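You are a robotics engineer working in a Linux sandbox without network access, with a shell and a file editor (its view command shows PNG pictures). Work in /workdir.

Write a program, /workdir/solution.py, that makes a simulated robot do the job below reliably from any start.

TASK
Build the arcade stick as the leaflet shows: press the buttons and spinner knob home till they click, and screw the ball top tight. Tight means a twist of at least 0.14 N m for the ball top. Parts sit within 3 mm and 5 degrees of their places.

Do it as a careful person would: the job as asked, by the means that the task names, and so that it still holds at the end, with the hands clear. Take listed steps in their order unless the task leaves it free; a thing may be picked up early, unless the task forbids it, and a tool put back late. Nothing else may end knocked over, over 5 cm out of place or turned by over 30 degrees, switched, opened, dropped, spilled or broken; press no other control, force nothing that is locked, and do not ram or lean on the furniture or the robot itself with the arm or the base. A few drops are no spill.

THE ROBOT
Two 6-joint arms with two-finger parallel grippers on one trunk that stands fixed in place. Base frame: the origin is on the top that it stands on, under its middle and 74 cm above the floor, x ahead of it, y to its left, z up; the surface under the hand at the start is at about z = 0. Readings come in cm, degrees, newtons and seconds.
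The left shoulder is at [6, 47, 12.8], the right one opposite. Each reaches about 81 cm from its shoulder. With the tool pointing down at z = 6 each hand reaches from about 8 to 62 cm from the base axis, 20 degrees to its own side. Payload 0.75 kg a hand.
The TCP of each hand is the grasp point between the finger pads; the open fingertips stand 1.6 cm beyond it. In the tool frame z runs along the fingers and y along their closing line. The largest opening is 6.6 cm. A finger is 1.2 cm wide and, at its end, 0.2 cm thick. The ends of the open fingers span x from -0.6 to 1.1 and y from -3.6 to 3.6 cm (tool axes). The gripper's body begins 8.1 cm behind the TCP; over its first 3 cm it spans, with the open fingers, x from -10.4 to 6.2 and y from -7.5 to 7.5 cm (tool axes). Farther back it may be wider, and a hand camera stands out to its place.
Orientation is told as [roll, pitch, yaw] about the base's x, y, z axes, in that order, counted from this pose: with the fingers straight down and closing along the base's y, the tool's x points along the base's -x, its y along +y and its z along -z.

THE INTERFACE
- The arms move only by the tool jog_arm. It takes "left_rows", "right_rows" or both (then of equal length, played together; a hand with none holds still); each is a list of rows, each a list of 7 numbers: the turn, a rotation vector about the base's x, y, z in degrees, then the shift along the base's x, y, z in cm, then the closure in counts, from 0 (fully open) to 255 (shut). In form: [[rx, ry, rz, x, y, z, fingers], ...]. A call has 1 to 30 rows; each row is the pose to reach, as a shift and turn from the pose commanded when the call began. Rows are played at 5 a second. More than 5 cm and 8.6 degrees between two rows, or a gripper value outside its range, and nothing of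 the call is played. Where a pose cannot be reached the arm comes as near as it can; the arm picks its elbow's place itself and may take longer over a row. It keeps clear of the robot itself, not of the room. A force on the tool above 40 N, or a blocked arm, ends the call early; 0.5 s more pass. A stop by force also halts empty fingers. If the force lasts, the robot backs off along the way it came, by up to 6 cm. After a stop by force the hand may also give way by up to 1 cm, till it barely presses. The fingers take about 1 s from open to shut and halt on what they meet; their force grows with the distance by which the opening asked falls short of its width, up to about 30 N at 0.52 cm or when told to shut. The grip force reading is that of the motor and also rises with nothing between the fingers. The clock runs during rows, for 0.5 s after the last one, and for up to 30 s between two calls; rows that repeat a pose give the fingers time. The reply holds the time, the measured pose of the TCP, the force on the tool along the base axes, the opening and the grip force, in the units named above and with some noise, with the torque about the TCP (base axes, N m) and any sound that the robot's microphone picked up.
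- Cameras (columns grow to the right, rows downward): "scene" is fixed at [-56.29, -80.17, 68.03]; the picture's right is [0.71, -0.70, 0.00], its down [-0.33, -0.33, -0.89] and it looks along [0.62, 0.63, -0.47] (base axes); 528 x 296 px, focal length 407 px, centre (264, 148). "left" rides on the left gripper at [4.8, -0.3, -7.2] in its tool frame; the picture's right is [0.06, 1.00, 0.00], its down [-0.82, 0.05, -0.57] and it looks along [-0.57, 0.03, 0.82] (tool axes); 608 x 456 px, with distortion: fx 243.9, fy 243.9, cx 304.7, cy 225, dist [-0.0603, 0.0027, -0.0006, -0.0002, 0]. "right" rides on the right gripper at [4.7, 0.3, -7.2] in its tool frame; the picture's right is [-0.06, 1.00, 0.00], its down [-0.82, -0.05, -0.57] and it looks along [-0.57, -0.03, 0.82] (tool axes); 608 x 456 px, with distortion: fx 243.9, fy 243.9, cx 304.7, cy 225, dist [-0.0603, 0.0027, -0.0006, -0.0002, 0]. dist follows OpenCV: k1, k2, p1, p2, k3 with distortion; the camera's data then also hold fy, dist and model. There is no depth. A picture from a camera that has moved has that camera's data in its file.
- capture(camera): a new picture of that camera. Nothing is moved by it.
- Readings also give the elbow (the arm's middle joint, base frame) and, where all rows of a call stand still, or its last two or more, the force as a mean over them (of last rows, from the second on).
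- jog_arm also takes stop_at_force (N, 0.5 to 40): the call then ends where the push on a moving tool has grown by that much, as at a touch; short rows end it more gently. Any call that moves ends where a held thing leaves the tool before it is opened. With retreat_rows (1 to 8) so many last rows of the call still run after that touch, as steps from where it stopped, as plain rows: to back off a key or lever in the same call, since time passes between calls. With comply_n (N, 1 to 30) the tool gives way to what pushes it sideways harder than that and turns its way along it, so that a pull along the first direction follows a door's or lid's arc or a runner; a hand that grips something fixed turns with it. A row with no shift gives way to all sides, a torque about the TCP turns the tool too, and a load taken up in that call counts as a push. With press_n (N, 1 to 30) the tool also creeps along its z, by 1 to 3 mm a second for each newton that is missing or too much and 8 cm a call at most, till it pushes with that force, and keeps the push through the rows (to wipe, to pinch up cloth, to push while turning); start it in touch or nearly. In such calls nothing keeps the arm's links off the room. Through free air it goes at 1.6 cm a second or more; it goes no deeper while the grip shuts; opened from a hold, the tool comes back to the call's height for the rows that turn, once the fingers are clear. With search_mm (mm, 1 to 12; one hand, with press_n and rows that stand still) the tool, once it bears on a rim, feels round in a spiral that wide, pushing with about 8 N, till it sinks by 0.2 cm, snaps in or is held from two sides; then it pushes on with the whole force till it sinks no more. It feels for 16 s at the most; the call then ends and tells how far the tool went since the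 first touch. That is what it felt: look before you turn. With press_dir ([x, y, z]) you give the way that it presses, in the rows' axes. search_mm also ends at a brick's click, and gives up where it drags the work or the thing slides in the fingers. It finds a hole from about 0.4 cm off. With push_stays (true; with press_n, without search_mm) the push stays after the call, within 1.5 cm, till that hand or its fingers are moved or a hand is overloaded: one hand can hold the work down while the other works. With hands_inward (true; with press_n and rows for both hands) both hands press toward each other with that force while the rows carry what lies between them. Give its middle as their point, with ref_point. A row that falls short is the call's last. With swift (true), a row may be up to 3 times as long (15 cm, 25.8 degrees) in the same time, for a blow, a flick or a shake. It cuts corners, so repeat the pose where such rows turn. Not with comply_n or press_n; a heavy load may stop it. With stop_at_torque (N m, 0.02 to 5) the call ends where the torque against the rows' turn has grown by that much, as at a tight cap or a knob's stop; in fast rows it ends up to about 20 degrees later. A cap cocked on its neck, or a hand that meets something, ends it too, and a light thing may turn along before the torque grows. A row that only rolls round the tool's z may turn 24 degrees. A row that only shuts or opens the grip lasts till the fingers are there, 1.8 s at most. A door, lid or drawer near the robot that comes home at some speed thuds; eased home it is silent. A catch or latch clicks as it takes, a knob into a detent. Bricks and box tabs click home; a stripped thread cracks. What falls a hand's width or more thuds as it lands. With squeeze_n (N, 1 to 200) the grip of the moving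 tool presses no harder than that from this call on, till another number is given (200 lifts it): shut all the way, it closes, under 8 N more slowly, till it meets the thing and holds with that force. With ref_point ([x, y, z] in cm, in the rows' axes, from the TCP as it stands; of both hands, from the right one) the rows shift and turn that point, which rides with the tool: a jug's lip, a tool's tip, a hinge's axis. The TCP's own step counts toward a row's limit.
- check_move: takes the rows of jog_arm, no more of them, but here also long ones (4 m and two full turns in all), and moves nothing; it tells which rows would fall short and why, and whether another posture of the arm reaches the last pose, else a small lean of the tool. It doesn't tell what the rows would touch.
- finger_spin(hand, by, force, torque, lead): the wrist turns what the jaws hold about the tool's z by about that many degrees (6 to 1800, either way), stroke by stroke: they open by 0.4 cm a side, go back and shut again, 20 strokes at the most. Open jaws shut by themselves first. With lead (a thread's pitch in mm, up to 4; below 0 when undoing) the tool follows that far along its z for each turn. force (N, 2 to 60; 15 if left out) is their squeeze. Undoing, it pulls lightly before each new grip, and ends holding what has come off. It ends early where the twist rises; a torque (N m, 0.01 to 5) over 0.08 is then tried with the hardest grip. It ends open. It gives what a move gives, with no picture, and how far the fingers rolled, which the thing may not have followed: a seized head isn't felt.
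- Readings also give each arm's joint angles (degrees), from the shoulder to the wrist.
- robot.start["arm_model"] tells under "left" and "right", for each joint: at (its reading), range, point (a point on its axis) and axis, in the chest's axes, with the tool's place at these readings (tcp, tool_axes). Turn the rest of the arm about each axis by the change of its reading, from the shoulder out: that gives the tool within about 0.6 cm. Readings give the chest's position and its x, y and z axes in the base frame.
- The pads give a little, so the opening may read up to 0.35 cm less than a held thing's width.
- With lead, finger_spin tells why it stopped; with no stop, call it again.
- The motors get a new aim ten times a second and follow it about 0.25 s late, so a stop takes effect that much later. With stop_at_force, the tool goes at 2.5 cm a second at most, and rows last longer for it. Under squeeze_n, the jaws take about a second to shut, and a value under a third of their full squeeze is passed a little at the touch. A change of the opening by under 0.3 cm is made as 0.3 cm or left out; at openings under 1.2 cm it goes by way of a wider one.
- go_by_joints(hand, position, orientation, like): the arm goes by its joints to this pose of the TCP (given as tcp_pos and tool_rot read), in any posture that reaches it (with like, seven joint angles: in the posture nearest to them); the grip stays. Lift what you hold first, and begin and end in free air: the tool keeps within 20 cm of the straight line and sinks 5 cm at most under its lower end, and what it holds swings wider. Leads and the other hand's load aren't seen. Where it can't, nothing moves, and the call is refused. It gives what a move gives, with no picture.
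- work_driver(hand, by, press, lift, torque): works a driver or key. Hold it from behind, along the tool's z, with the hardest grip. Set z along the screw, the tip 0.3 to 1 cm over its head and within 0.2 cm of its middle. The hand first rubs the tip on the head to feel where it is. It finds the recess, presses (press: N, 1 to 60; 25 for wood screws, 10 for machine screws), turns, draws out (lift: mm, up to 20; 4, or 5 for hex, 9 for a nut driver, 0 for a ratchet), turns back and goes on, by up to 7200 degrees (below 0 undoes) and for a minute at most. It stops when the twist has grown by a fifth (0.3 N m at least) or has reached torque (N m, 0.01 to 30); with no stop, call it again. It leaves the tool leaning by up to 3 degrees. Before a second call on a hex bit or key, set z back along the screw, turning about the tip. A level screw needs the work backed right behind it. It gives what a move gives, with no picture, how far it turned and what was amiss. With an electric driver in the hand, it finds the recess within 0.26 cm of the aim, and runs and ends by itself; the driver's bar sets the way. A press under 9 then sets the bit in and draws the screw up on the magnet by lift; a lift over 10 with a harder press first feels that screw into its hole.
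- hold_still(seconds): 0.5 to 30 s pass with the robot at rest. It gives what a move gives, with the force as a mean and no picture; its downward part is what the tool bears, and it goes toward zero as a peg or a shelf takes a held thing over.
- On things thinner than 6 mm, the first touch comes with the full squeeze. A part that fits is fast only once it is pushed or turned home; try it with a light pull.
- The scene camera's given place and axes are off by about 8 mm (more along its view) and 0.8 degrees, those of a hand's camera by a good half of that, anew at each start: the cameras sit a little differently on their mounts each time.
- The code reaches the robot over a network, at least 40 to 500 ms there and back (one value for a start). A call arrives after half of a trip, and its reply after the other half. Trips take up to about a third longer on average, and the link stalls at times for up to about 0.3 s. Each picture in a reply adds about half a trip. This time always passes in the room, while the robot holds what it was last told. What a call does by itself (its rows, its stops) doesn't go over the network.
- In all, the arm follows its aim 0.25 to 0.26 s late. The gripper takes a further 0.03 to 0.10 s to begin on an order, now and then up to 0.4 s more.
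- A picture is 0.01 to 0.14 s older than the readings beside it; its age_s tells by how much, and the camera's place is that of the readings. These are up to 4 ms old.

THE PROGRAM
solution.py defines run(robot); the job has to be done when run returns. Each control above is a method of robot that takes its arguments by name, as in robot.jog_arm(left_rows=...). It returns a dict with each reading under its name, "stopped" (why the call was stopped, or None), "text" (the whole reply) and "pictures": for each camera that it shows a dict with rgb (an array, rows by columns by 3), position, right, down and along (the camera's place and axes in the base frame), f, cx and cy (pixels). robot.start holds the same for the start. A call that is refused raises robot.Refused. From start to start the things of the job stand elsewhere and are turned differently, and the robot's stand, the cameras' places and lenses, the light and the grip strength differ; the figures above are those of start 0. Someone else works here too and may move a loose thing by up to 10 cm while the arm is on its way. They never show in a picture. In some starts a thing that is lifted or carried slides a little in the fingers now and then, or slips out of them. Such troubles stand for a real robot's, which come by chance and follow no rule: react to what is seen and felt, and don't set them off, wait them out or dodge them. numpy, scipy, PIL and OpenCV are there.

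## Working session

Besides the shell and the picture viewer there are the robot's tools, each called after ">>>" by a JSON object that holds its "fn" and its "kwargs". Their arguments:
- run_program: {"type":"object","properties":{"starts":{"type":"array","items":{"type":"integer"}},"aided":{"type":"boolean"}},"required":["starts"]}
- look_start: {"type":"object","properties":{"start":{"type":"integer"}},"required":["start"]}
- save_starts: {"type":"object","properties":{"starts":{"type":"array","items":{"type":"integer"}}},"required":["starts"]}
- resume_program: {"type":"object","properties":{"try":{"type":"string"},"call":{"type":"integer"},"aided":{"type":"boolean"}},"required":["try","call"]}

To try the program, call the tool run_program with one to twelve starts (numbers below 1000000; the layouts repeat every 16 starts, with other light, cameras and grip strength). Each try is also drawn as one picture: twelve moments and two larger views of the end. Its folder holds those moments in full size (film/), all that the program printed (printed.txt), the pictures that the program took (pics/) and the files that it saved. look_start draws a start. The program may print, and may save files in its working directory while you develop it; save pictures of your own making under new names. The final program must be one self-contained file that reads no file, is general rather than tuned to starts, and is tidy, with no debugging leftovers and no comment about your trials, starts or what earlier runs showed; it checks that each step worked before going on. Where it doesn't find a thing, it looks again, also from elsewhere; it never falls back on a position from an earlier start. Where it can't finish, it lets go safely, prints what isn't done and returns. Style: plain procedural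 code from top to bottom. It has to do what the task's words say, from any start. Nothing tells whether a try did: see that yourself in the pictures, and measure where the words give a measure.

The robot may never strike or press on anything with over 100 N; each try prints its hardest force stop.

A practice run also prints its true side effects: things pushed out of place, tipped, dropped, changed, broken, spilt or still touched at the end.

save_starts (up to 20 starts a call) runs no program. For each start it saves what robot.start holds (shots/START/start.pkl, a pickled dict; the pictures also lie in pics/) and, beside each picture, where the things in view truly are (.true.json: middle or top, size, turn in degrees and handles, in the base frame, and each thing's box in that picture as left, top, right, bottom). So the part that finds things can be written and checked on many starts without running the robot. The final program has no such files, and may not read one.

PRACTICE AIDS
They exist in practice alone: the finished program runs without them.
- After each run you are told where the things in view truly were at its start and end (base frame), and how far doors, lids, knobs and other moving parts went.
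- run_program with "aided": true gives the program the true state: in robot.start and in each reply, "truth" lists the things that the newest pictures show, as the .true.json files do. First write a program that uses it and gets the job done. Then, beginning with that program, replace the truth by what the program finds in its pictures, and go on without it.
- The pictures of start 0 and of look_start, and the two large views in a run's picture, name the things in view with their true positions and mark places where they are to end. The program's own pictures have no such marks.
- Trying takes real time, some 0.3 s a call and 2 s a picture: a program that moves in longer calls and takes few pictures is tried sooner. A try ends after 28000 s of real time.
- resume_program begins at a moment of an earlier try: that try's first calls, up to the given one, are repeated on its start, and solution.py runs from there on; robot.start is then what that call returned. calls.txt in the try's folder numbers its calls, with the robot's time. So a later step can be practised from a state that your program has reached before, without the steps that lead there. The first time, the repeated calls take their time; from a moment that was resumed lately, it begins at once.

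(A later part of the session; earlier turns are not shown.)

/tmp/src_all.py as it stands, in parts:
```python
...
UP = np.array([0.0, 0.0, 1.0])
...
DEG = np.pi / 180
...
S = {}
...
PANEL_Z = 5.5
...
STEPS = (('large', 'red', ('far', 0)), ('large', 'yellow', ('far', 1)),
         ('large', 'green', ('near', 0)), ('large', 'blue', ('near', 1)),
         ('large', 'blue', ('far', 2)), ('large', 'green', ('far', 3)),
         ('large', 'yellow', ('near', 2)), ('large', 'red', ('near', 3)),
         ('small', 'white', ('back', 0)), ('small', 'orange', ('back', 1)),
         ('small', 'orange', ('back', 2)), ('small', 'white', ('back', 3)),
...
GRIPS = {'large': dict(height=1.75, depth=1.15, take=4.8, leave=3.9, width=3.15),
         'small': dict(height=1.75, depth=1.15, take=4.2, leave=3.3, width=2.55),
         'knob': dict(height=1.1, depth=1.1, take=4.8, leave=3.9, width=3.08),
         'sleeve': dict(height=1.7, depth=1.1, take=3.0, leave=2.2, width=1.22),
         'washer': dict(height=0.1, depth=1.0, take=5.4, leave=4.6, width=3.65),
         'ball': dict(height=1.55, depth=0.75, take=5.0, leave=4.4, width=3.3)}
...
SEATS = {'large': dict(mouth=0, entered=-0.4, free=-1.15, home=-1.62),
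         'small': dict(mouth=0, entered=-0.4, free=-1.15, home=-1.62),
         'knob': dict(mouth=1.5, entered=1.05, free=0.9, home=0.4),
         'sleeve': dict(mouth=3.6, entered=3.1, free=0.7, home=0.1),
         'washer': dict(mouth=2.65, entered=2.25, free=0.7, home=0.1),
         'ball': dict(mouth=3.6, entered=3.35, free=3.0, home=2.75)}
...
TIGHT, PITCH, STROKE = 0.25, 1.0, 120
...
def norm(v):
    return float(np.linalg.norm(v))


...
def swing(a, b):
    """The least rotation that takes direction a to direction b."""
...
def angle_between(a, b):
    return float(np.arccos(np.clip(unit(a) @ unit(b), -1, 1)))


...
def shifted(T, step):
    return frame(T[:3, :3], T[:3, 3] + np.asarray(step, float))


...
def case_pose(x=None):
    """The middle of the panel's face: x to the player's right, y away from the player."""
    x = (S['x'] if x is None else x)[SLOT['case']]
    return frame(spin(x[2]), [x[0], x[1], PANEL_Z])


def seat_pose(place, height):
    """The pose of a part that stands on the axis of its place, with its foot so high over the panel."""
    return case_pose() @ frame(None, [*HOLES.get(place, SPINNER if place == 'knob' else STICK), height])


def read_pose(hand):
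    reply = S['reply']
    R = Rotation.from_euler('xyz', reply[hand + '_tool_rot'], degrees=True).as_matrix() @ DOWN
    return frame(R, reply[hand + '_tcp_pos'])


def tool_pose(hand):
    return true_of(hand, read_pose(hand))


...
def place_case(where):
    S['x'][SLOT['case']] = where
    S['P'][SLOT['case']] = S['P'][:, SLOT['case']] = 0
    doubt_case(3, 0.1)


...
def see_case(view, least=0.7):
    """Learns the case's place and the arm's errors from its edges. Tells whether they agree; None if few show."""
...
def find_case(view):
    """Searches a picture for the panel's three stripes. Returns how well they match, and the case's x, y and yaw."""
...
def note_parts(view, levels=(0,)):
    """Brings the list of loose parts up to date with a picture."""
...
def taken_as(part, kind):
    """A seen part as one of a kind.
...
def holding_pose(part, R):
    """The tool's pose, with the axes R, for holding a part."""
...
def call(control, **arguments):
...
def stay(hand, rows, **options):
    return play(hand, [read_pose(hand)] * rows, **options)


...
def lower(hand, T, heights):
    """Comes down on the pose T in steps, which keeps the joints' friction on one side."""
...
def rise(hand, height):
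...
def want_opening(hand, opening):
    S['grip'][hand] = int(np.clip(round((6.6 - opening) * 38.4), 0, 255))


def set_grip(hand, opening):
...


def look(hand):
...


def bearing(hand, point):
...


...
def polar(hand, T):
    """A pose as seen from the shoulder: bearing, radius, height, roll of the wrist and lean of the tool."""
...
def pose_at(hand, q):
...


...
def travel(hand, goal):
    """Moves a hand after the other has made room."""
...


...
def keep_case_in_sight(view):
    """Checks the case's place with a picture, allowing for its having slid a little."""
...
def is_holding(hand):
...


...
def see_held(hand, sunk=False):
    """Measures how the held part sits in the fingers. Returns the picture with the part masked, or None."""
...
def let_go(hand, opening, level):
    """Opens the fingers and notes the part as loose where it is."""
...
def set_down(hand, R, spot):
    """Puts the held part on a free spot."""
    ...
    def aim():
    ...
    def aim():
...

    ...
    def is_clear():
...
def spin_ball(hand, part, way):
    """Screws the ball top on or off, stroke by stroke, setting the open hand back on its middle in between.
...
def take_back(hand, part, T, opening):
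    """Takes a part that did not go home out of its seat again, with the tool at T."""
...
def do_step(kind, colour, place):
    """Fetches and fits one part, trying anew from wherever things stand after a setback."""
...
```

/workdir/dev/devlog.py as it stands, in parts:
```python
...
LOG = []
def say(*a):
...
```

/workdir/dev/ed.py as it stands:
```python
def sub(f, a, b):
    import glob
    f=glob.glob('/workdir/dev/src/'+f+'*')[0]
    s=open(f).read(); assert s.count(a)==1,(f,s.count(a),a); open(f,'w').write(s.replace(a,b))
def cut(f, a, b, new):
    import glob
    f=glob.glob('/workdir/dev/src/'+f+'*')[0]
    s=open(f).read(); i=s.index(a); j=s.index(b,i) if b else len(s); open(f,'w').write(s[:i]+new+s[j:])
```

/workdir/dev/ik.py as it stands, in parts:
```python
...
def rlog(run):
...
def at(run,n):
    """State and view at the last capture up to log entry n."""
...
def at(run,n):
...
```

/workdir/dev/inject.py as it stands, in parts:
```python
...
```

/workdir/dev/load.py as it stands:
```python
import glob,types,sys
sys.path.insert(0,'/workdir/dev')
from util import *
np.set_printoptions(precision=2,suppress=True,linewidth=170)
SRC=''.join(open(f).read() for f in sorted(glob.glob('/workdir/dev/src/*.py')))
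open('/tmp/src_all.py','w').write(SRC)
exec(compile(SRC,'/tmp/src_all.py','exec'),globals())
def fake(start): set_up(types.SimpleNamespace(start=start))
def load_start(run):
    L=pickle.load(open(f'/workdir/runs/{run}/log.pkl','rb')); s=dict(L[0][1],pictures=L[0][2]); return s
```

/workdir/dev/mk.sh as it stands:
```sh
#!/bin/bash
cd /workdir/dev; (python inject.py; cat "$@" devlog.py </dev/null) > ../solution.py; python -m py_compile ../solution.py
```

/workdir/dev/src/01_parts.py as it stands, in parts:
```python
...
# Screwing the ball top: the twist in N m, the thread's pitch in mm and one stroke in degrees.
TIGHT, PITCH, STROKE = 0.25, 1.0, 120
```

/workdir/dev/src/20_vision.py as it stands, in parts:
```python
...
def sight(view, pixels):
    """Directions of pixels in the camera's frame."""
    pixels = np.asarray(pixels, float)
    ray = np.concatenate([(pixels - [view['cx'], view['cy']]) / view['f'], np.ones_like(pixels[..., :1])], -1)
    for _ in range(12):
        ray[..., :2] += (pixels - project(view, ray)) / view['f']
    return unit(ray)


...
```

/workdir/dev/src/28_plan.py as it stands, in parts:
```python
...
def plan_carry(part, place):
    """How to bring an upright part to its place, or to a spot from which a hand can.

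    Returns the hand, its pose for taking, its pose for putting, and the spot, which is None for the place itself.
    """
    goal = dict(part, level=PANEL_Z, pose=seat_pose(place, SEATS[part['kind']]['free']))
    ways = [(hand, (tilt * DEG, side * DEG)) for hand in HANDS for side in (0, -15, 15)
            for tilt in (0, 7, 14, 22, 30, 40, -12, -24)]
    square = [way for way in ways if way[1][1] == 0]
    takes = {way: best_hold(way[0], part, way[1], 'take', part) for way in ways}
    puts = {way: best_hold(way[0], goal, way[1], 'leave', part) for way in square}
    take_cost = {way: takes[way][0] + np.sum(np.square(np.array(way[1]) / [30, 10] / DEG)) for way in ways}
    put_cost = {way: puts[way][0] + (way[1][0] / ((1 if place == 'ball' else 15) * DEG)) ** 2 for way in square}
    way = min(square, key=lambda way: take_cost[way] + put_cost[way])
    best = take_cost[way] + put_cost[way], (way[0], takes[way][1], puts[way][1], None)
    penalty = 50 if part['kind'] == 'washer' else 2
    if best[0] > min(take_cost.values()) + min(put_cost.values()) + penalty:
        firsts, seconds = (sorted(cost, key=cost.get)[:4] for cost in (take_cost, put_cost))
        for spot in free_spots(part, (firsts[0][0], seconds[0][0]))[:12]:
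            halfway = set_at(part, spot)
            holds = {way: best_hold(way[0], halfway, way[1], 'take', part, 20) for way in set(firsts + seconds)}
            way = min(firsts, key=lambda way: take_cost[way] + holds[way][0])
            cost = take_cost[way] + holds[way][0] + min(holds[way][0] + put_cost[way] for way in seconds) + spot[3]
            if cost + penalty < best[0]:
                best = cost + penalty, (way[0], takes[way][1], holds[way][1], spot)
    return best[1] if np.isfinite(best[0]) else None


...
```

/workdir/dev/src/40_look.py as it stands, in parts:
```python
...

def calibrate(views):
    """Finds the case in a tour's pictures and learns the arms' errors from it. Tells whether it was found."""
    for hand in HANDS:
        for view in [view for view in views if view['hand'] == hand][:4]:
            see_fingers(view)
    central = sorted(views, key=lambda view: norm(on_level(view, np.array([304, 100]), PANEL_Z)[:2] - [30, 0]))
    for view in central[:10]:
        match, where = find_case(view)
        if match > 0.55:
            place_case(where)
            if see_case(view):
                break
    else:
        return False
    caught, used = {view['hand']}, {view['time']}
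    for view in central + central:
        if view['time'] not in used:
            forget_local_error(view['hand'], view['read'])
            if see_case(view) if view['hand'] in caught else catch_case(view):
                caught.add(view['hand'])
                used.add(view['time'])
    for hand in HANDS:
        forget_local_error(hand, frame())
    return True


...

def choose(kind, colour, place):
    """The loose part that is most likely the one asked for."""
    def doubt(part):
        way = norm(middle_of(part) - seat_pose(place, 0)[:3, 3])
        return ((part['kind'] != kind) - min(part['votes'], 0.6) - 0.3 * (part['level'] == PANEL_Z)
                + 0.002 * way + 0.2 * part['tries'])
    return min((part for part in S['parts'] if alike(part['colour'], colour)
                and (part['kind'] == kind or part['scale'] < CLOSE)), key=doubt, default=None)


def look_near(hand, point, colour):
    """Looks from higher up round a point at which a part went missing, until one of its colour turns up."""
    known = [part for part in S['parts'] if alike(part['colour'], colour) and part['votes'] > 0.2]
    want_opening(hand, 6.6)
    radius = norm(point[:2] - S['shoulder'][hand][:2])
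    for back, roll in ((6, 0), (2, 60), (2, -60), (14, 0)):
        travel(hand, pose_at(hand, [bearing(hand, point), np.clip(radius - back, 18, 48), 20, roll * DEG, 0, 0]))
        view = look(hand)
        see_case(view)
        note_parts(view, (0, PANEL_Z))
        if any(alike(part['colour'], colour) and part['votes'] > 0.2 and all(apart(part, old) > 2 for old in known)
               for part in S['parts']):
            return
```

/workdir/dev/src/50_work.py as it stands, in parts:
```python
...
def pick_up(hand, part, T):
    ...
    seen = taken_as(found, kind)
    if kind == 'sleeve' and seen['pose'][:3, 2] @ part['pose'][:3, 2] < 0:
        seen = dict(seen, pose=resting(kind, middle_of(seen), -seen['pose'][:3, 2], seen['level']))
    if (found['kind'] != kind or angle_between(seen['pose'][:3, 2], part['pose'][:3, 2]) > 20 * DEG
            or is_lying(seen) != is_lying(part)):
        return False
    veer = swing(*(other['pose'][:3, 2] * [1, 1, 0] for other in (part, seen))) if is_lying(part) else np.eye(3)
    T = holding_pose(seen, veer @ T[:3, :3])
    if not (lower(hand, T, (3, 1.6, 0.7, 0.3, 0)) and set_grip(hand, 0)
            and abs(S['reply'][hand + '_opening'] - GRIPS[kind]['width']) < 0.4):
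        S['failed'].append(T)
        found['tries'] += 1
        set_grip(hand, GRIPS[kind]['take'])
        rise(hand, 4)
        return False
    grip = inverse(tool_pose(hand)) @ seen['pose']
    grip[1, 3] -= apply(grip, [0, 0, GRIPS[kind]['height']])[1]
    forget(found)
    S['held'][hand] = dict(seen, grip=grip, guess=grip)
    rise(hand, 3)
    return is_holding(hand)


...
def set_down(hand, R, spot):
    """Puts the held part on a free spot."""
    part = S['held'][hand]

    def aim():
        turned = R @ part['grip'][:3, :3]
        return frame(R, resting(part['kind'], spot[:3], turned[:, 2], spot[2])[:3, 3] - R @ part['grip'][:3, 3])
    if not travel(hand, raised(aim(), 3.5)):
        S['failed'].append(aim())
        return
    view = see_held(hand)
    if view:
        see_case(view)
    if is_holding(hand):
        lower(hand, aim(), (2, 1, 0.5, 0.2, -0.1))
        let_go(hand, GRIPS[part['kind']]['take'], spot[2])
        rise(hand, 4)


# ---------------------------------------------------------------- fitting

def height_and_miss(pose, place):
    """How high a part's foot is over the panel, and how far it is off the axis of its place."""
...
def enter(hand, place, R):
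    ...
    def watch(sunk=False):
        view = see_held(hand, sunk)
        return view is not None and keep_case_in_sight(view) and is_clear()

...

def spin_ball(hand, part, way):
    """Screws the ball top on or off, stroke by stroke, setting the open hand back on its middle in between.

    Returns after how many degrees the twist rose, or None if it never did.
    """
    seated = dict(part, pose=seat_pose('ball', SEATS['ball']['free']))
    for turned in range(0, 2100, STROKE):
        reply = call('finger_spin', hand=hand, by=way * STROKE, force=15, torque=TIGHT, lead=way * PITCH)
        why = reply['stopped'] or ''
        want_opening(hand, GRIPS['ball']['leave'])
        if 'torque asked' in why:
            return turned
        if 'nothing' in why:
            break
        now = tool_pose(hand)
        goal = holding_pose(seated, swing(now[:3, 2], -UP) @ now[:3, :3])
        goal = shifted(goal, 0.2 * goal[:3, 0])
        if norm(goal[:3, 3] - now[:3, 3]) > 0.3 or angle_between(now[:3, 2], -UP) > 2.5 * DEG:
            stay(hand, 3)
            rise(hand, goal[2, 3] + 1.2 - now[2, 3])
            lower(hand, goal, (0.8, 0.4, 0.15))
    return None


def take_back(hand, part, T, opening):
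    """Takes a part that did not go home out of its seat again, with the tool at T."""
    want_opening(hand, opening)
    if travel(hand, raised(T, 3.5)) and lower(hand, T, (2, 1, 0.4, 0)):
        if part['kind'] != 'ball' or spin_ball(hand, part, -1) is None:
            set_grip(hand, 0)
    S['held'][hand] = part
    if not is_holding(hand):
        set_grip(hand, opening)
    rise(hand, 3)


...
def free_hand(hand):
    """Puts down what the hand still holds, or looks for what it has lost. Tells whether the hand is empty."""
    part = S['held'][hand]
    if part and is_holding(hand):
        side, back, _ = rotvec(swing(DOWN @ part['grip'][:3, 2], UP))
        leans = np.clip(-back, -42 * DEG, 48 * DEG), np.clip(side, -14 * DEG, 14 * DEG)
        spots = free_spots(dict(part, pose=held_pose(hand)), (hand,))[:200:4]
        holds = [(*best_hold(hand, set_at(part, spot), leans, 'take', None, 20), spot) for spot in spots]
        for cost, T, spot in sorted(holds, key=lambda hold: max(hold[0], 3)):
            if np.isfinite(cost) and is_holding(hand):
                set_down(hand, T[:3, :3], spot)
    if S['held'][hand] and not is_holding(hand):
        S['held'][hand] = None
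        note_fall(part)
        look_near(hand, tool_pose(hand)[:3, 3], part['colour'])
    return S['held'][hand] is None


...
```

```bash
cd /workdir/dev; python - <<'E'
from ed import *
sub('40','''def calibrate(views):''','''def locate_case(view):
    """Searches a picture for the case, wherever it stands. Tells whether it was found."""
    match, where = find_case(view)
    before = S['x'].copy(), S['P'].copy()
    if match > 0.55:
        place_case(where)
        if see_case(view):
            return True
    S['x'], S['P'] = before
    return False


def calibrate(views):''')
sub('40','''    for view in central[:10]:
        match, where = find_case(view)
        if match > 0.55:
            place_case(where)
            if see_case(view):
                break
    else:
        return False
    caught, used = {view['hand']}, {view['time']}
''','''    first = next((view for view in central[:10] if locate_case(view)), None)
    if first is None:
        return False
    caught, used = {first['hand']}, {first['time']}
''')
sub('40','''def choose(kind, colour, place):''','''def seek_case(hand):
    """Backs off, looks at the case from above, and finds it anew if it was moved."""
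    rise(hand, 7)
    middle = case_pose()[:3, 3]
    radius = norm((middle - S['shoulder'][hand])[:2])
    for back, aside in ((8, 0), (14, 16), (14, -16)):
        stand = [bearing(hand, middle) + aside * DEG, np.clip(radius - back, 18, 46), 29, 0, 0, -10 * DEG]
        travel(hand, pose_at(hand, stand))
        view = look(hand)
        if see_case(view) or locate_case(view):
            return


def may_descend(view):
    """Tells whether a picture agrees with the case's place. If it does not, the hand leaves to seek the case."""
    agrees = keep_case_in_sight(view)
    if not agrees:
        seek_case(view['hand'])
    return agrees


def choose(kind, colour, place):''')
sub('50','''    view = look(hand)
    see_case(view)
    note_parts(view, {0, PANEL_Z if''','''    view = look(hand)
    if not may_descend(view):
        S['failed'].append(T)
        return False
    note_parts(view, {0, PANEL_Z if''')
sub('50','''    if not (lower(hand, T, (3, 1.6, 0.7, 0.3, 0)) and set_grip(hand, 0)
            and abs(S['reply'][hand + '_opening'] - GRIPS[kind]['width']) < 0.4):
        S['failed'].append(T)
        found['tries'] += 1
        set_grip(hand, GRIPS[kind]['take'])
        rise(hand, 4)
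        return False
''','''    arrived = lower(hand, T, (3, 1.6, 0.7, 0.3, 0))
    if not (arrived and set_grip(hand, 0) and abs(S['reply'][hand + '_opening'] - GRIPS[kind]['width']) < 0.4):
        S['failed'].append(T)
        found['tries'] += 1
        set_grip(hand, GRIPS[kind]['take'])
        rise(hand, 4)
        if not arrived:
            seek_case(hand)
        return False
''')
sub('50','''    view = see_held(hand)
    if view:
        see_case(view)
    if is_holding(hand):
        lower(hand, aim(), (2, 1, 0.5, 0.2, -0.1))
        let_go(hand, GRIPS[part['kind']]['take'], spot[2])
        rise(hand, 4)
''','''    view = see_held(hand)
    if not is_holding(hand) or (view and not may_descend(view)):
        S['failed'].append(aim())
        return
    lower(hand, aim(), (2, 1, 0.5, 0.2, -0.1))
    if tool_pose(hand)[2, 3] > aim()[2, 3] + 1.5:
        S['failed'].append(aim())
        seek_case(hand)
        return
    let_go(hand, GRIPS[part['kind']]['take'], spot[2])
    rise(hand, 4)
''')
sub('50',"return view is not None and keep_case_in_sight(view) and is_clear()","return view is not None and may_descend(view) and is_clear()")
sub('50','''    if part and is_holding(hand):
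        side, back''','''    for _ in range(12):
        if not is_holding(hand):
            break
        side, back''')
sub('50','''        for cost, T, spot in sorted(holds, key=lambda hold: max(hold[0], 3)):
            if np.isfinite(cost) and is_holding(hand):
                set_down(hand, T[:3, :3], spot)
''','''        cost, T, spot = min(holds, key=lambda hold: max(hold[0], 3))
        if np.isinf(cost):
            break
        set_down(hand, T[:3, :3], spot)
''')
E
cat > mvcase.py <<'E'
# dev: the believed place of the case is falsified now and then, as if it had been moved
_rng = np.random.default_rng(5); _done = set()
def _falsify(tag):
    a = _rng.uniform(0, 6.28); d = _rng.uniform(2, 9)
    S['x'][48:] += [d * np.cos(a), d * np.sin(a), _rng.uniform(-10, 10) * DEG]
    say(len(LOG) - 1, 'MOVED', tag, round(d, 1), round(a / DEG))
_plan, _inst = plan_carry, install
def plan_carry(part, place):
    if len(S['fitted']) in (0, 3, 8, 12) and len(S['fitted']) not in _done:
        _done.add(len(S['fitted'])); _falsify('plan')
    return _plan(part, place)
def install(hand, place, R):
    if len(S['fitted']) in (5, 10, 14) and len(S['fitted']) not in _done:
        _done.add(len(S['fitted'])); _falsify('install')
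    return _inst(hand, place, R)
E
echo "trace('seek_case', lambda r, h: [S['x'][48:] * [1, 1, 1 / DEG]])" >> devlog.py; ./mk.sh; awk 'length>120{print FILENAME":"FNR}' src/*.py
```

```text
(no output)
```

>>> {"fn": "run_program", "kwargs": {"starts": [103,109,111], "aided": true}}

```text
start 103: the program ran to its end; ended at 1293 s after 681 calls; force stops 0; side effects: none; picture: runs/031_start103/film.png
truly, at the start (base frame, cm): arcade stick case middle [27.5, 9.7, 4.6], turned -90.0 degrees; shaft sleeve middle [34.3, 51.0, 1.3], turned 131.0 degrees; dust washer middle [40.4, 38.7, 2.1], turned -114.0 degrees; large arcade button middle [9.9, 13.5, 1.2], turned 107.0 degrees; large arcade button middle [12.4, -25.9, 1.2], turned -170.0 degrees; large arcade button middle [13.7, -15.5, 1.2], turned 101.0 degrees; large arcade button middle [33.3, -17.3, 1.2], turned -38.0 degrees; large arcade button middle [42.8, 22.8, 1.2], turned 73.0 degrees; large arcade button middle [19.0, -22.7, 1.2], turned 20.0 degrees; large arcade button middle [34.1, -27.8, 1.2], turned -130.0 degrees; large arcade button middle [16.3, -33.0, 1.2], turned 54.0 degrees; small arcade button middle [23.8, 43.2, 1.2], turned -71.0 degrees; small arcade button middle [27.5, 36.4, 1.2], turned 128.0 degrees; small arcade button middle [30.5, 47.4, 1.2], turned 178.0 degrees; small arcade button middle [43.4, 12.9, 1.2], turned 7.0 degrees; spinner knob middle [19.6, 30.1, 0.9], turned -128.0 degrees
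truly, at the end (base frame, cm): arcade stick case middle [27.5, 9.7, 4.6], turned -90.0 degrees; shaft sleeve middle [26.3, 19.5, 6.9], turned 95.0 degrees; dust washer middle [26.3, 19.5, 5.7], turned -132.0 degrees; large arcade button middle [27.7, 10.5, 5.2], turned 123.0 degrees; large arcade button middle [23.8, 10.6, 5.2], turned 163.0 degrees; large arcade button middle [29.1, 6.9, 5.2], turned 102.0 degrees; large arcade button middle [29.1, 3.2, 5.2], turned -18.0 degrees; large arcade button middle [25.2, 7.0, 5.2], turned 53.0 degrees; large arcade button middle [25.2, 3.3, 5.2], turned 13.0 degrees; large arcade button middle [28.4, -0.5, 5.2], turned -111.0 degrees; large arcade button middle [24.5, -0.4, 5.2], turned 46.0 degrees; small arcade button middle [34.4, -0.5, 5.2], turned -121.0 degrees; small arcade button middle [34.5, 6.9, 5.2], turned 90.0 degrees; small arcade button middle [34.5, 3.2, 5.2], turned 105.0 degrees; small arcade button middle [34.5, 10.5, 5.2], turned -12.0 degrees; spinner knob middle [34.1, 20.1, 6.8], turned -78.0 degrees

start 109: the program ran to its end; ended at 2965 s after 869 calls; force stops 0; side effects: none; picture: runs/031_start109/film.png
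truly, at the start (base frame, cm): arcade stick case middle [26.1, -6.0, 4.6], turned -4.0 degrees; shaft sleeve middle [21.9, 26.0, 1.3], turned -50.0 degrees; dust washer middle [41.9, 32.1, 2.1], turned -106.0 degrees; large arcade button middle [41.4, -46.8, 1.2], turned 9.0 degrees; large arcade button middle [23.1, -31.7, 1.2], turned -156.0 degrees; large arcade button middle [50.8, -39.3, 1.2], turned -156.0 degrees; large arcade button middle [28.7, -21.8, 1.2], turned 94.0 degrees; large arcade button middle [39.9, -22.6, 1.2], turned 90.0 degrees; large arcade button middle [32.0, -46.6, 1.2], turned 91.0 degrees; large arcade button middle [49.9, -20.8, 1.2], turned 129.0 degrees; large arcade button middle [30.3, -28.8, 1.2], turned -52.0 degrees; small arcade button middle [23.4, 38.7, 1.2], turned -88.0 degrees; small arcade button middle [34.8, 13.0, 1.2], turned 176.0 degrees; small arcade button middle [41.7, 17.2, 1.2], turned -56.0 degrees; small arcade button middle [48.3, 5.2, 1.2], turned 168.0 degrees; spinner knob middle [37.1, 46.0, 0.9], turned -101.0 degrees
truly, at the end (base frame, cm): arcade stick case middle [25.8, -5.5, 4.6], turned -6.0 degrees; shaft sleeve middle [15.9, -5.6, 6.9], turned -83.0 degrees; dust washer middle [15.9, -5.6, 5.7], turned -158.0 degrees; large arcade button middle [35.6, -9.4, 5.2], turned 138.0 degrees; large arcade button middle [36.0, -5.6, 5.2], turned 174.0 degrees; large arcade button middle [28.7, -4.2, 5.2], turned -130.0 degrees; large arcade button middle [28.3, -8.0, 5.2], turned 75.0 degrees; large arcade button middle [32.4, -4.6, 5.2], turned 38.0 degrees; large arcade button middle [32.0, -8.4, 5.2], turned -143.0 degrees; large arcade button middle [24.6, -9.1, 5.2], turned 141.0 degrees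; large arcade button middle [25.0, -5.2, 5.2], turned -44.0 degrees; small arcade button middle [36.7, 0.4, 5.2], turned -88.0 degrees; small arcade button middle [29.3, 1.2, 5.2], turned -140.0 degrees; small arcade button middle [33.0, 0.8, 5.2], turned -25.0 degrees; small arcade button middle [25.7, 1.6, 5.2], turned -151.0 degrees; spinner knob middle [16.1, 2.2, 6.8], turned 73.0 degrees

start 111: the program ran to its end; ended at 1908 s after 933 calls; force stops 0; side effects: none; picture: runs/031_start111/film.png
truly, at the start (base frame, cm): arcade stick case middle [34.8, 7.0, 4.6], turned -90.0 degrees; shaft sleeve middle [27.5, 38.9, 1.3], turned 119.0 degrees; dust washer middle [41.6, 38.9, 2.1], turned -92.0 degrees; large arcade button middle [60.6, -22.6, 1.2], turned 42.0 degrees; large arcade button middle [29.8, -17.9, 1.2], turned 72.0 degrees; large arcade button middle [41.0, -39.1, 1.2], turned 102.0 degrees; large arcade button middle [13.5, -35.3, 1.2], turned 166.0 degrees; large arcade button middle [48.1, -6.7, 1.2], turned 179.0 degrees; large arcade button middle [16.7, 12.8, 1.2], turned 178.0 degrees; large arcade button middle [22.9, -25.1, 1.2], turned -68.0 degrees; large arcade button middle [36.7, -20.3, 1.2], turned -39.0 degrees; small arcade button middle [25.7, 33.9, 1.2], turned 84.0 degrees; small arcade button middle [57.2, 36.8, 1.2], turned -41.0 degrees; small arcade button middle [26.8, 28.7, 1.2], turned -120.0 degrees; small arcade button middle [20.2, 27.0, 1.2], turned 147.0 degrees; spinner knob middle [12.5, 27.0, 0.9], turned 110.0 degrees
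truly, at the end (base frame, cm): arcade stick case middle [34.8, 7.0, 4.6], turned -90.0 degrees; dust washer middle [33.7, 16.7, 5.7], turned -110.0 degrees; large arcade button middle [31.9, -3.2, 5.2], turned 64.0 degrees; large arcade button middle [31.1, 7.8, 5.2], turned 153.0 degrees; large arcade button middle [32.5, 0.5, 5.2], turned 147.0 degrees; large arcade button middle [36.4, 0.5, 5.2], turned -147.0 degrees; large arcade button middle [32.5, 4.2, 5.2], turned -51.0 degrees; large arcade button middle [36.4, 4.2, 5.2], turned -162.0 degrees; large arcade button middle [35.8, -3.2, 5.2], turned -70.0 degrees; large arcade button middle [35.0, 7.8, 5.2], turned 29.0 degrees; small arcade button middle [41.8, 7.8, 5.2], turned 126.0 degrees; small arcade button middle [41.8, 0.5, 5.2], turned -79.0 degrees; small arcade button middle [41.8, 4.2, 5.2], turned -178.0 degrees; small arcade button middle [41.8, -3.2, 5.2], turned 42.0 degrees; spinner knob middle [41.4, 17.4, 6.8], turned 169.0 degrees; ball top middle [33.6, 16.8, 9.9], turned -164.0 degrees
```

```bash
cd /workdir/dev; ./sm 031 150 24; grep -c seek_case ../runs/031_*/say.txt; for r in 109 111; do grep '=====' ../runs/031_start$r/say.txt | awk '{printf "%s:%s ",$1,$2}'; echo; done
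```

```text
## 031_start103 ok=16 surveys=1 pickfail=1 enterfail=2 turns=0
141 enter FAIL [0.12 0.79 2.04]
490 enter FAIL [0.05 0.47 0.97]
523 look_near (left, array([19.12, 29.92, 0.79]), grey)
523 pick_up FAIL 6.55 None (spinn, [19.6, 30.1, 0.9], 0)
## 031_start109 ok=16 surveys=1 pickfail=0 enterfail=0 turns=0
## 031_start111 ok=16 surveys=2 pickfail=3 enterfail=2 turns=6
47 pick_up FAIL 4.8 None (small, [26.8, 28.7, 1.2], 0)
 446 {} stop: the held thing left the tool; the commanded pose is now the measured one
446 travel FAIL left [42.02 7.82 11.42] [36.82 13.39 15.77]
446 enter FAIL 0
448 look_near (left, array([36.82, 13.39, 15.77]), white)
505 enter FAIL [0.02 0.67 1.21]
572 plan_turn (left, tilt, 14, 49, side, 0.0, roll, 4, -124, array([ 8. , 10. , 0. , 0.11])) 40.1
582 look_near (left, array([42.08, 1.06, 6.82]), white)
582 pick_up FAIL 6.6 None (small, [41.8, 0.5, 5.2], 0)
623 plan_turn (right, tilt, 7, 49, side, 0.0, roll, -24, 86, array([ 48. , -18. , 0. , 0.04])) 8.8
644 plan_turn (right, tilt, -21, 49, side, 0.0, roll, 84, 86, array([ 48., -18., 0., 0.])) 28.8
646 pick_up FAIL 4.25 None (small, [48.0, -15.8, 1.3], 83)
646 plan_turn (right, tilt, -21, 49, side, 0.0, roll, 63, 86, array([ 48. , -18. , 0. , 0.01])) 9.7
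824 plan_turn (left, tilt, -14, 49, side, 0.0, roll, 84, 80, array([12. , 16. , 0. , 0.03])) 15.7
857 plan_turn (left, tilt, -7, -21, side, 0.0, roll, 66, -14, array([16. , 6. , 0. , 0.03])) 0.9
../runs/031_start103/say.txt:0
../runs/031_start109/say.txt:0
../runs/031_start111/say.txt:0
79:202s 116:276s 152:352s 188:423s 225:498s 264:572s 300:653s 340:743s 379:843s 415:917s 453:993s 489:1071s 526:1150s 548:1194s 575:1248s 867:2955s 
107:222s 144:279s 204:382s 263:488s 321:590s 357:648s 396:706s 435:767s 484:856s 532:926s 572:998s 702:1301s 738:1362s 765:1396s 793:1438s 932:1901s 
```

```bash
cd /workdir/dev; ./sy 031_start109 575 870 170 | grep -v 'see_held ok' | cut -c1-170 | awk 'NR<=24 || /enter|seated|take_back|torque asked|=====|plan|pick/' | head -60
```

```text
575 see_seated OK [-0.01 0.03 0.96] (shaft, [16.2, -6.5, 6.9], 0)
575 do_step ===== OK (washer, red, washer)
575 choose (ball, red, ball) red ball [11.4 17.7 1.6] L0 up1.00 m0.85 s13 v1.0
575 plan_carry (left, tilt, 0, 0, side, 0.0, roll, 0, -71, None) 3.5
577 keep_case_in_sight ok (182, 140)
577 see_hole [0. 0. 1.] 0.8
584 pick_up OK 3.26 red ball [11.4 17.7 1.6] L0 up1.00 m0.90 s16 v1.0 (ball , [10.8, 18.3, 4.4], 1)
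588 see_hole [-0. 0.89 0.46] 0.12
590 see_underside True [ 0.01 -0. -1. ] lean 63 []
600 enter OK [3.03 0.08 0.46]
 601 finger_spin {hand: left, by: 120, force: 15, torque: 0.25, lead: 1.0} fingers rolled: 120.0 strokes: 3
 602 finger_spin {hand: left, by: 120, force: 15, torque: 0.25, lead: 1.0} fingers rolled: 120.0 strokes: 2
 608 finger_spin {hand: left, by: 120, force: 15, torque: 0.25, lead: 1.0} fingers rolled: 120.0 strokes: 2
 614 finger_spin {hand: left, by: 120, force: 15, torque: 0.25, lead: 1.0} fingers rolled: 120.0 strokes: 2
 620 finger_spin {hand: left, by: 120, force: 15, torque: 0.25, lead: 1.0} fingers rolled: 120.0 strokes: 2
 626 finger_spin {hand: left, by: 120, force: 15, torque: 0.25, lead: 1.0} fingers rolled: 120.0 strokes: 2
 632 finger_spin {hand: left, by: 120, force: 15, torque: 0.25, lead: 1.0} fingers rolled: 120.0 strokes: 2
 638 finger_spin {hand: left, by: 120, force: 15, torque: 0.25, lead: 1.0} fingers rolled: 120.0 strokes: 3
 644 finger_spin {hand: left, by: 120, force: 15, torque: 0.25, lead: 1.0} fingers rolled: 120.0 strokes: 2
 650 finger_spin {hand: left, by: 120, force: 15, torque: 0.25, lead: 1.0} fingers rolled: 74.0 strokes: 4 stopped: the arm has no room for the strokes
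 657 finger_spin {hand: left, by: 120, force: 15, torque: 0.25, lead: 1.0} fingers rolled: 120.0 strokes: 3
 663 finger_spin {hand: left, by: 120, force: 15, torque: 0.25, lead: 1.0} fingers rolled: 74.0 strokes: 3 stopped: the grip shut on nothing
667 see_seated OK [-0.01 0.01 0.91] (shaft, [16.1, -6.0, 6.9], 0)
 673 finger_spin {hand: left, by: -120, force: 15, torque: 0.25, lead: -1.0} fingers rolled: -120.0 strokes: 2
767 take_back True 3.23
777 plan_carry (left, tilt, 0, 0, side, 0.0, roll, -5, -1, None) 2.9
787 pick_up OK 3.33 red ball [21.9 12.1 1.6] L0 up1.00 m0.91 s18 v1.0 (small, [25.7, 1.4, 5.2], 0)
802 enter OK [3.05 0.06 0.23]
 864 finger_spin {hand: left, by: 120, force: 15, torque: 0.25, lead: 1.0} fingers rolled: 45.0 strokes: 2 stopped: the twist at the wrist rose to the torque asked for
867 see_seated OK [0.01 0.05 1. ] (shaft, [15.9, -5.6, 6.9], 0)
867 do_step ===== OK (ball, red, ball)
```

```bash
cd /workdir/dev; export OMP_NUM_THREADS=1; python - <<'E'
from ik import *
run='031_start109';L=rlog(run);v=at(run,600)
c=seat_pose('ball',3)[:3,3];print(c)
for n in list(range(600,668))+list(range(802,866)):
    name,kw,r=L[n][:3]
    if name=='capture':
        v=at(run,n);c=seat_pose('ball',3)[:3,3];print(n,'cap',c);continue
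    if name=='finger_spin' or L[n+1][0]=='finger_spin':
        S['reply']=r;T=tool_pose('left');print(n,name[:3],'%.0f'%r['time_s'],T[:3,3]-c,'lean %.1f'%(angle_between(T[:3,2],-UP)/DEG),'roll %.0f'%(polar('left',T)[3]/DEG),r['left_contact_force'],r['left_opening'],(r['stopped'] or '')[:24]) if n<668 or name=='finger_spin' else 0
print(L[650][2]['text'][-400:])
E
```

```text
[16.72 -6.51  8.5 ]
600 cap [16.72 -6.51  8.5 ]
601 fin 1335 [-0.2   0.06  2.36] lean 0.5 roll -115 [0.3, 1.8, -0.1] 5.06 
602 fin 1370 [-0.05  0.11  2.61] lean 1.2 roll -115 [-1.5, 2.9, -1.7] 6.56 
607 jog 1378 [-0.02  0.09  2.03] lean 0.7 roll -115 [1.2, -5.9, 0.0] 4.45 
608 fin 1400 [-0.18  0.32  0.83] lean 1.3 roll -114 [-1.0, 1.8, -1.4] 6.59 
613 jog 1408 [-0.    0.04  2.18] lean 0.4 roll -114 [0.3, -7.5, 0.7] 4.42 
614 fin 1438 [-0.36  0.28  0.4 ] lean 0.1 roll -113 [0.3, -1.7, 0.0] 6.59 
619 jog 1446 [0.13 0.03 2.21] lean 0.1 roll -114 [-0.6, 2.5, 0.4] 4.42 
620 fin 1463 [-0.23  0.26  2.25] lean 1.0 roll -113 [-0.6, 2.7, -1.3] 5.15 
625 jog 1471 [-0.12  0.03  2.48] lean 0.5 roll -113 [0.4, -2.2, 1.0] 4.45 
626 fin 1487 [-0.13  0.24  1.94] lean 0.9 roll -113 [-0.7, 2.9, -1.0] 5.18 
631 jog 1495 [-0.12  0.04  2.3 ] lean 0.6 roll -113 [0.7, -2.0, 0.8] 4.42 
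632 fin 1511 [-0.18  0.28  1.84] lean 0.9 roll -112 [-0.4, 1.8, -1.9] 5.18 
637 jog 1519 [ 0.03 -0.02  2.4 ] lean 0.4 roll -112 [0.5, -4.2, 1.4] 4.48 
638 fin 1545 [-0.15  0.2   0.71] lean 0.3 roll -107 [1.1, -2.8, 0.3] 5.09 
643 jog 1554 [0.09 0.07 2.13] lean 0.3 roll -107 [0.5, -2.5, 1.8] 4.38 
644 fin 1575 [-0.12  0.27  1.26] lean 0.9 roll -107 [0.9, -1.7, -0.5] 6.59 
649 jog 1583 [-0.06 -0.05  2.44] lean 0.1 roll -107 [0.8, -7.4, 1.2] 4.48 
650 fin 1614 [-0.11  0.2   0.28] lean 0.4 roll -176 [0.6, 1.5, -0.7] 2.78 the arm has no room for 
656 jog 1624 [0.07 0.15 2.41] lean 0.2 roll -176 [0.2, -2.2, 1.5] 4.45 
657 fin 1654 [-0.09  0.32  2.39] lean 1.5 roll -116 [-1.0, 5.4, 0.0] 6.59 
662 jog 1662 [-0.04  0.04  1.78] lean 0.3 roll -115 [1.8, -7.9, 0.5] 4.38 
663 fin 1728 [-0.15  0.36 -1.17] lean 0.7 roll -176 [0.5, -0.2, -0.4] 2.37 the grip shut on nothing
667 cap [16.74 -6.5   8.5 ]
802 cap [16.55 -6.03  8.5 ]
803 fin 2554 [-0.3   0.23  2.32] lean 0.8 roll -121 [0.2, -0.4, 0.9] 5.15 
804 fin 2582 [-0.4   0.17  3.2 ] lean 1.0 roll -120 [-1.1, 3.1, -1.9] 6.59 
809 fin 2608 [-0.09  0.28  1.51] lean 0.7 roll -120 [1.4, -4.9, 0.5] 6.59 
815 fin 2658 [-0.21  0.28  0.11] lean 0.8 roll -135 [-1.2, 1.3, 0.3] 2.75 the arm has no room for 
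821 fin 2689 [-0.1   0.3   1.41] lean 0.8 roll -135 [0.1, 0.2, 0.0] 5.02 
827 fin 2720 [-0.02  0.35  1.5 ] lean 0.7 roll -134 [-0.1, -0.6, -0.7] 4.99 
833 fin 2751 [-0.17  0.42  1.61] lean 0.6 roll -134 [-1.2, 0.6, 0.3] 5.06 
839 fin 2782 [-0.17  0.24  2.11] lean 0.4 roll -133 [0.4, -4.8, 1.0] 5.09 
840 fin 2805 [-0.18  0.34  2.01] lean 0.9 roll -133 [-0.8, 4.9, -1.4] 5.06 
846 fin 2835 [-0.22  0.43  1.4 ] lean 0.9 roll -133 [-1.0, 3.2, -1.7] 5.06 
852 fin 2886 [-0.12  0.42  0.1 ] lean 0.5 roll -114 [-0.3, 3.5, -0.2] 5.02 
858 fin 2919 [-0.31  0.44  1.5 ] lean 1.1 roll -127 [0.4, 0.4, 0.0] 5.06 
864 fin 2950 [-0.14  0.29  1.41] lean 0.8 roll -56 [-1.4, 1.3, -0.2] 5.06 the twist at the wrist r
1.3, 0.6]
right_contact_force: [-0.9, -0.9, 0.6]
right_moment: [-0.01, 0.0, -0.02]
right_opening: 6.59
right_gripper_force: 0.1
right_joint angles: [-0.8, -11.1, 0.0, 100.1, 2.7, 92.5, -1.4]
right_elbow: [6.1, -47.0, 43.42]
chest position: [-0.03, -0.0, 12.8]
chest axes: [[1.0, 0.0, 0.0], [0.0, 1.0, 0.0], [0.0, 0.0, 1.0]]
fingers rolled: 74.0
strokes: 4
stopped: the arm has no room for the strokes
```

```bash
cd /workdir/dev; export OMP_NUM_THREADS=1; cat > t62.py <<'E'
from ik import *
import sys,os
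for d in sorted(glob.glob('/workdir/runs/0'+sys.argv[1]+'*')):
    run=os.path.basename(d)
    if not os.path.exists(d+'/log.pkl'): continue
    L=rlog(run);ns=[n for n,l in enumerate(L) if l[0]=='finger_spin']
    if not ns: continue
    at(run,ns[0]);h=L[ns[0]][1]['hand'];dz=[];dt=[];st=[];ro=[]
    for n in ns:
        k=n-1
        while L[k][0]=='capture':k-=1
        dz.append(L[n][2][h+'_tcp_pos'][2]-L[k][2][h+'_tcp_pos'][2]);dt.append(L[n][2]['time_s']-L[k][2]['time_s']);st.append(L[n][2].get('strokes',0));S['reply']=L[n][2];ro.append(polar(h,read_pose(h))[3]/DEG)
    c=seat_pose('ball',0)[:2,3]
    print(run,h,c.round(0),'r %.0f'%norm(c-S['shoulder'][h][:2]),'n',len(ns),'dz %.2f %.2f %.2f'%(min(dz),np.median(dz),max(dz)),'dt %.0f %.0f'%(np.median(dt),max(dt)),'str',np.median(st),'roll %.0f'%np.median(ro),set((L[n][2]['stopped'] or '')[4:16] for n in ns)-{'','twist at the'})
E
python t62.py 25; python t62.py 29;  python t62.py 31
```

```text
025_start32 left [29. 12.] r 42 n 13 dz -0.36 -0.01 0.06 dt 16 21 str 2.0 roll -89 set()
025_start34 left [32.  5.] r 50 n 13 dz -0.60 -0.18 0.35 dt 17 28 str 2.0 roll -91 set()
025_start35 left [19. 16.] r 33 n 13 dz -0.11 -0.03 -0.01 dt 23 23 str 2.0 roll -140 set()
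025_start37 left [34. 12.] r 45 n 13 dz -0.21 -0.04 0.16 dt 16 17 str 2.0 roll -96 set()
025_start38 left [25.  6.] r 46 n 13 dz -0.12 -0.04 0.02 dt 23 24 str 2.0 roll -136 set()
025_start39 left [26. 19.] r 34 n 13 dz -0.09 -0.04 0.05 dt 17 18 str 2.0 roll -95 set()
025_start40 left [37. 18.] r 43 n 13 dz -0.27 -0.05 0.02 dt 16 17 str 2.0 roll -109 set()
025_start41 left [37.  7.] r 51 n 13 dz -1.05 -0.09 0.37 dt 17 42 str 2.0 roll -105 set()
025_start43 left [29.  7.] r 46 n 13 dz -0.22 -0.04 0.04 dt 17 17 str 2.0 roll -87 set()
025_start45 left [17. -7.] r 55 n 14 dz -3.33 -0.42 0.16 dt 22 53 str 2.0 roll -97 {'arm has no r'}
025_start47 left [34. 17.] r 41 n 13 dz -0.07 -0.01 0.02 dt 23 24 str 2.0 roll -125 set()
029_start80 left [29. 12.] r 42 n 13 dz -0.47 -0.01 0.09 dt 17 17 str 2.0 roll -88 set()
029_start81 left [34.  1.] r 54 n 13 dz -2.40 -0.39 0.06 dt 16 42 str 2.0 roll -116 set()
029_start82 left [32.  4.] r 50 n 13 dz -0.98 -0.15 0.16 dt 17 29 str 2.0 roll -92 set()
029_start83 left [19. 16.] r 33 n 13 dz -0.13 -0.02 0.02 dt 23 23 str 2.0 roll -142 set()
029_start84 right [35. -4.] r 52 n 13 dz -0.76 -0.21 0.24 dt 23 31 str 2.0 roll -143 set()
029_start85 left [33. 11.] r 45 n 13 dz -0.29 -0.11 0.14 dt 17 17 str 2.0 roll -95 set()
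029_start86 left [25.  6.] r 46 n 13 dz -0.12 -0.03 0.00 dt 23 24 str 2.0 roll -136 set()
029_start88 left [38. 19.] r 42 n 13 dz -0.16 -0.04 0.08 dt 17 17 str 2.0 roll -107 set()
029_start90 right [27. -8.] r 45 n 13 dz -0.47 -0.20 0.04 dt 17 23 str 2.0 roll -153 set()
029_start91 left [29.  7.] r 46 n 13 dz -0.40 -0.06 -0.02 dt 17 22 str 2.0 roll -87 set()
031_start103 left [26. 19.] r 34 n 13 dz -0.14 -0.04 -0.02 dt 17 17 str 2.0 roll -96 set()
031_start109 left [17. -7.] r 55 n 43 dz -2.96 -0.56 0.88 dt 26 71 str 2.0 roll -111 {'arm has no r', 'grip shut on'}
031_start111 left [34. 17.] r 41 n 13 dz -0.26 -0.01 0.14 dt 16 17 str 2.0 roll -97 set()
```

```bash
cd /workdir/dev; export OMP_NUM_THREADS=1; python - <<'E'
from ed import *
cut('50','def spin_ball(','def take_back(','''def spin_ball(hand, part, way):
    """Screws the ball top on or off, stroke by stroke, setting the open hand back on its middle in between.

    Returns after how many degrees the twist rose, or None if it never did.
    """
    seated = dict(part, pose=seat_pose('ball', SEATS['ball']['free']))
    turned = misses = 0
    for _ in range(2600 // STROKE):
        reply = call('finger_spin', hand=hand, by=way * STROKE, force=15, torque=TIGHT, lead=way * PITCH)
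        why = reply['stopped'] or ''
        want_opening(hand, GRIPS['ball']['leave'])
        if 'torque asked' in why:
            return turned
        turned += abs(reply.get('fingers rolled', 0))
        misses = misses + 1 if 'nothing' in why else 0
        if misses > 1 or turned > 2000:
            break
        now = tool_pose(hand)
        goal = holding_pose(seated, swing(now[:3, 2], -UP) @ now[:3, :3])
        goal = shifted(goal, 0.2 * goal[:3, 0])
        if norm(goal[:3, 3] - now[:3, 3]) > 0.3 or angle_between(now[:3, 2], -UP) > 2.5 * DEG:
            stay(hand, 3)
            rise(hand, goal[2, 3] + 1.2 - now[2, 3])
            lower(hand, goal, (0.8, 0.4, 0.15))
    return None


''')
sub('28','''    way = min(square, key=lambda way: take_cost[way] + put_cost[way])
''','''    if place == 'ball':
        # An arm near its full reach sags while it screws.
        for way in square:
            put_cost[way] += max(polar(way[0], goal['pose'])[1] - 48, 0) ** 2 / 4
    way = min(square, key=lambda way: take_cost[way] + put_cost[way])
''')
E
python - <<'E'
from ik import *
L=rlog('031_start109');print({k:v for k,v in L[601][2].items() if not k.startswith(('left','right','text','truth','chest'))}, {k:v for k,v in L[663][2].items() if not k.startswith(('left','right','text','truth','chest'))})
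for run,n in (('031_start109',574),('029_start81',None),('029_start82',None),('029_start84',None)):
    if n is None: n=[int(l.split()[0]) for l in open(f'/workdir/runs/{run}/say.txt') if "===== OK ('washer'" in l][0]
    at(run,n);S['fitted']['washer']=dict(kind='washer',colour='red');p=taken_as(choose('ball','red','ball'),'ball');r=plan_carry(p,'ball');print(run,r[0],r[3])
E
cat res.py; cat > x20.py <<'E'
STROKE = 60
def resumed():
    say(spin_ball('left', S['held']['left'], 1)); set_grip('left', 5); S['held']['left'] = None; rise('left', 5)
E
python res.py 031_start109 600 x20.py | tail -1
```

```text
{'stopped': None, 'time_s': 1335.1, 'fingers rolled': 120.0, 'strokes': 3} {'stopped': 'the grip shut on nothing', 'time_s': 1727.5, 'fingers rolled': 74.0, 'strokes': 3}
031_start109 left [21.65 -1.85  5.5   1.21]
029_start81 left None
029_start82 left None
029_start84 left [18.    2.    0.    0.06]
import sys,pickle,base64,os
L=pickle.load(open(f'/workdir/runs/{sys.argv[1]}/log.pkl','rb'));n=int(sys.argv[2]);assert L[n][0]=='capture',[k for k in range(n-9,n+9) if L[k][0]=='capture']
k=n
while 'left_tcp_pos' not in L[k][2] or L[k][0]=='capture': k-=1
st=pickle.loads(L[n][4]);print(st['held'],len(st['fitted']))
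open('/tmp/snap.py','w').write('SNAP = %r\n'%base64.b64encode(pickle.dumps((st,L[k][2]))))
os.system('/workdir/dev/mk.sh /tmp/snap.py '+' '.join(sys.argv[3:]))
       [ 0.        ,  0.        ,  0.        ,  1.        ]])}, 'right': None} 15
```

>>> {"fn": "resume_program", "kwargs": {"try": "031_start109", "call": 600, "aided": true}}

```text
start 109: the program ran to its end; ended at 1851 s after 79 calls; force stops 0; side effects: none; picture: runs/032_start109/film.png
truly, at the start (base frame, cm): arcade stick case middle [26.1, -6.0, 4.6], turned -4.0 degrees; shaft sleeve middle [21.9, 26.0, 1.3], turned -50.0 degrees; dust washer middle [41.9, 32.1, 2.1], turned -106.0 degrees; large arcade button middle [41.4, -46.8, 1.2], turned 9.0 degrees; large arcade button middle [23.1, -31.7, 1.2], turned -156.0 degrees; large arcade button middle [50.8, -39.3, 1.2], turned -156.0 degrees; large arcade button middle [28.7, -21.8, 1.2], turned 94.0 degrees; large arcade button middle [39.9, -22.6, 1.2], turned 90.0 degrees; large arcade button middle [32.0, -46.6, 1.2], turned 91.0 degrees; large arcade button middle [49.9, -20.8, 1.2], turned 129.0 degrees; large arcade button middle [30.3, -28.8, 1.2], turned -52.0 degrees; small arcade button middle [23.4, 38.7, 1.2], turned -88.0 degrees; small arcade button middle [34.8, 13.0, 1.2], turned 176.0 degrees; small arcade button middle [41.7, 17.2, 1.2], turned -56.0 degrees; small arcade button middle [48.3, 5.2, 1.2], turned 168.0 degrees; spinner knob middle [37.1, 46.0, 0.9], turned -101.0 degrees
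truly, at the end (base frame, cm): arcade stick case middle [26.0, -5.8, 4.6], turned -5.0 degrees; shaft sleeve middle [16.1, -6.2, 6.9], turned -82.0 degrees; dust washer middle [16.1, -6.2, 5.7], turned -157.0 degrees; large arcade button middle [35.9, -9.5, 5.2], turned 139.0 degrees; large arcade button middle [36.2, -5.6, 5.2], turned 175.0 degrees; large arcade button middle [28.9, -4.4, 5.2], turned -129.0 degrees; large arcade button middle [28.6, -8.3, 5.2], turned 76.0 degrees; large arcade button middle [32.6, -4.7, 5.2], turned 39.0 degrees; large arcade button middle [32.3, -8.6, 5.2], turned -141.0 degrees; large arcade button middle [24.9, -9.4, 5.2], turned 142.0 degrees; large arcade button middle [25.2, -5.5, 5.2], turned -42.0 degrees; small arcade button middle [36.7, 0.3, 5.2], turned -86.0 degrees; small arcade button middle [29.3, 0.9, 5.2], turned -138.0 degrees; small arcade button middle [33.0, 0.6, 5.2], turned -23.0 degrees; small arcade button middle [25.7, 1.2, 5.2], turned -150.0 degrees; spinner knob middle [16.1, 1.6, 6.8], turned 75.0 degrees
```

```bash
cd /workdir/dev; export OMP_NUM_THREADS=1; tail -3 ../runs/032_start109/say.txt | cut -c1-200; python - <<'E'
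from ik import *
L=rlog('032_start109');h='left'
print([(round(L[n][2][h+'_tcp_pos'][2]-L[n-1][2][h+'_tcp_pos'][2],1),round(L[n][2]['time_s']-L[n-1][2]['time_s']),L[n][2].get('strokes')) for n,l in enumerate(L) if l[0]=='finger_spin'])
E
```

```text
       69 finger_spin {'hand': 'left', 'by': 60, 'force': 15, 'torque': 0.25, 'lead': 1.0} fingers rolled: 60.0 strokes: 2
       75 finger_spin {'hand': 'left', 'by': 60, 'force': 15, 'torque': 0.25, 'lead': 1.0} fingers rolled: 23.0 strokes: 2 stopped: the twist at the wrist rose to the torque asked for
1426.0
[(-0.2, 7, 1), (0.2, 14, 1), (-0.2, 15, 1), (0.2, 15, 1), (-0.1, 15, 1), (-0.0, 15, 1), (0.1, 15, 1), (-0.1, 15, 1), (0.0, 15, 1), (-0.0, 15, 1), (-0.1, 15, 1), (-0.1, 15, 1), (-0.2, 23, 2), (-0.1, 23, 2), (0.0, 15, 1), (0.1, 15, 1), (0.3, 15, 1), (-0.4, 15, 1), (0.2, 15, 1), (0.2, 15, 1), (-3.2, 64, 2), (-1.0, 24, 2), (-0.3, 14, 1), (-0.5, 23, 2), (-0.6, 15, 2)]
```

```bash
cd /workdir/dev; export OMP_NUM_THREADS=1; python - <<'E'
from ed import *
sub('50','''    turned = misses = 0
    for _ in range(2600 // STROKE):
        reply = call('finger_spin', hand=hand, by=way * STROKE,''','''    stroke = STROKE if polar(hand, seated['pose'])[1] < STEADY else STROKE // 2
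    turned = misses = 0
    for _ in range(2600 // stroke):
        reply = call('finger_spin', hand=hand, by=way * stroke,''')
sub('28','''        # An arm near its full reach sags while it screws.
''','')
sub('28',"[1] - 48, 0) ** 2 / 4","[1] - STEADY, 0) ** 2 / 3")
sub('01','''TIGHT, PITCH, STROKE = 0.25, 1.0, 120
''','''TIGHT, PITCH, STROKE = 0.25, 1.0, 120
# Farther than this from its shoulder, a hand sags while it screws.
STEADY = 49
''')
E
cat > x21.py <<'E'
def resumed():
    S['fitted']['washer'] = dict(kind='washer', colour='red'); do_step(*STEPS[-1])
E
python res.py 031_start109 575 x21.py | tail -1
```

```text
{'left': None, 'right': None} 14
```

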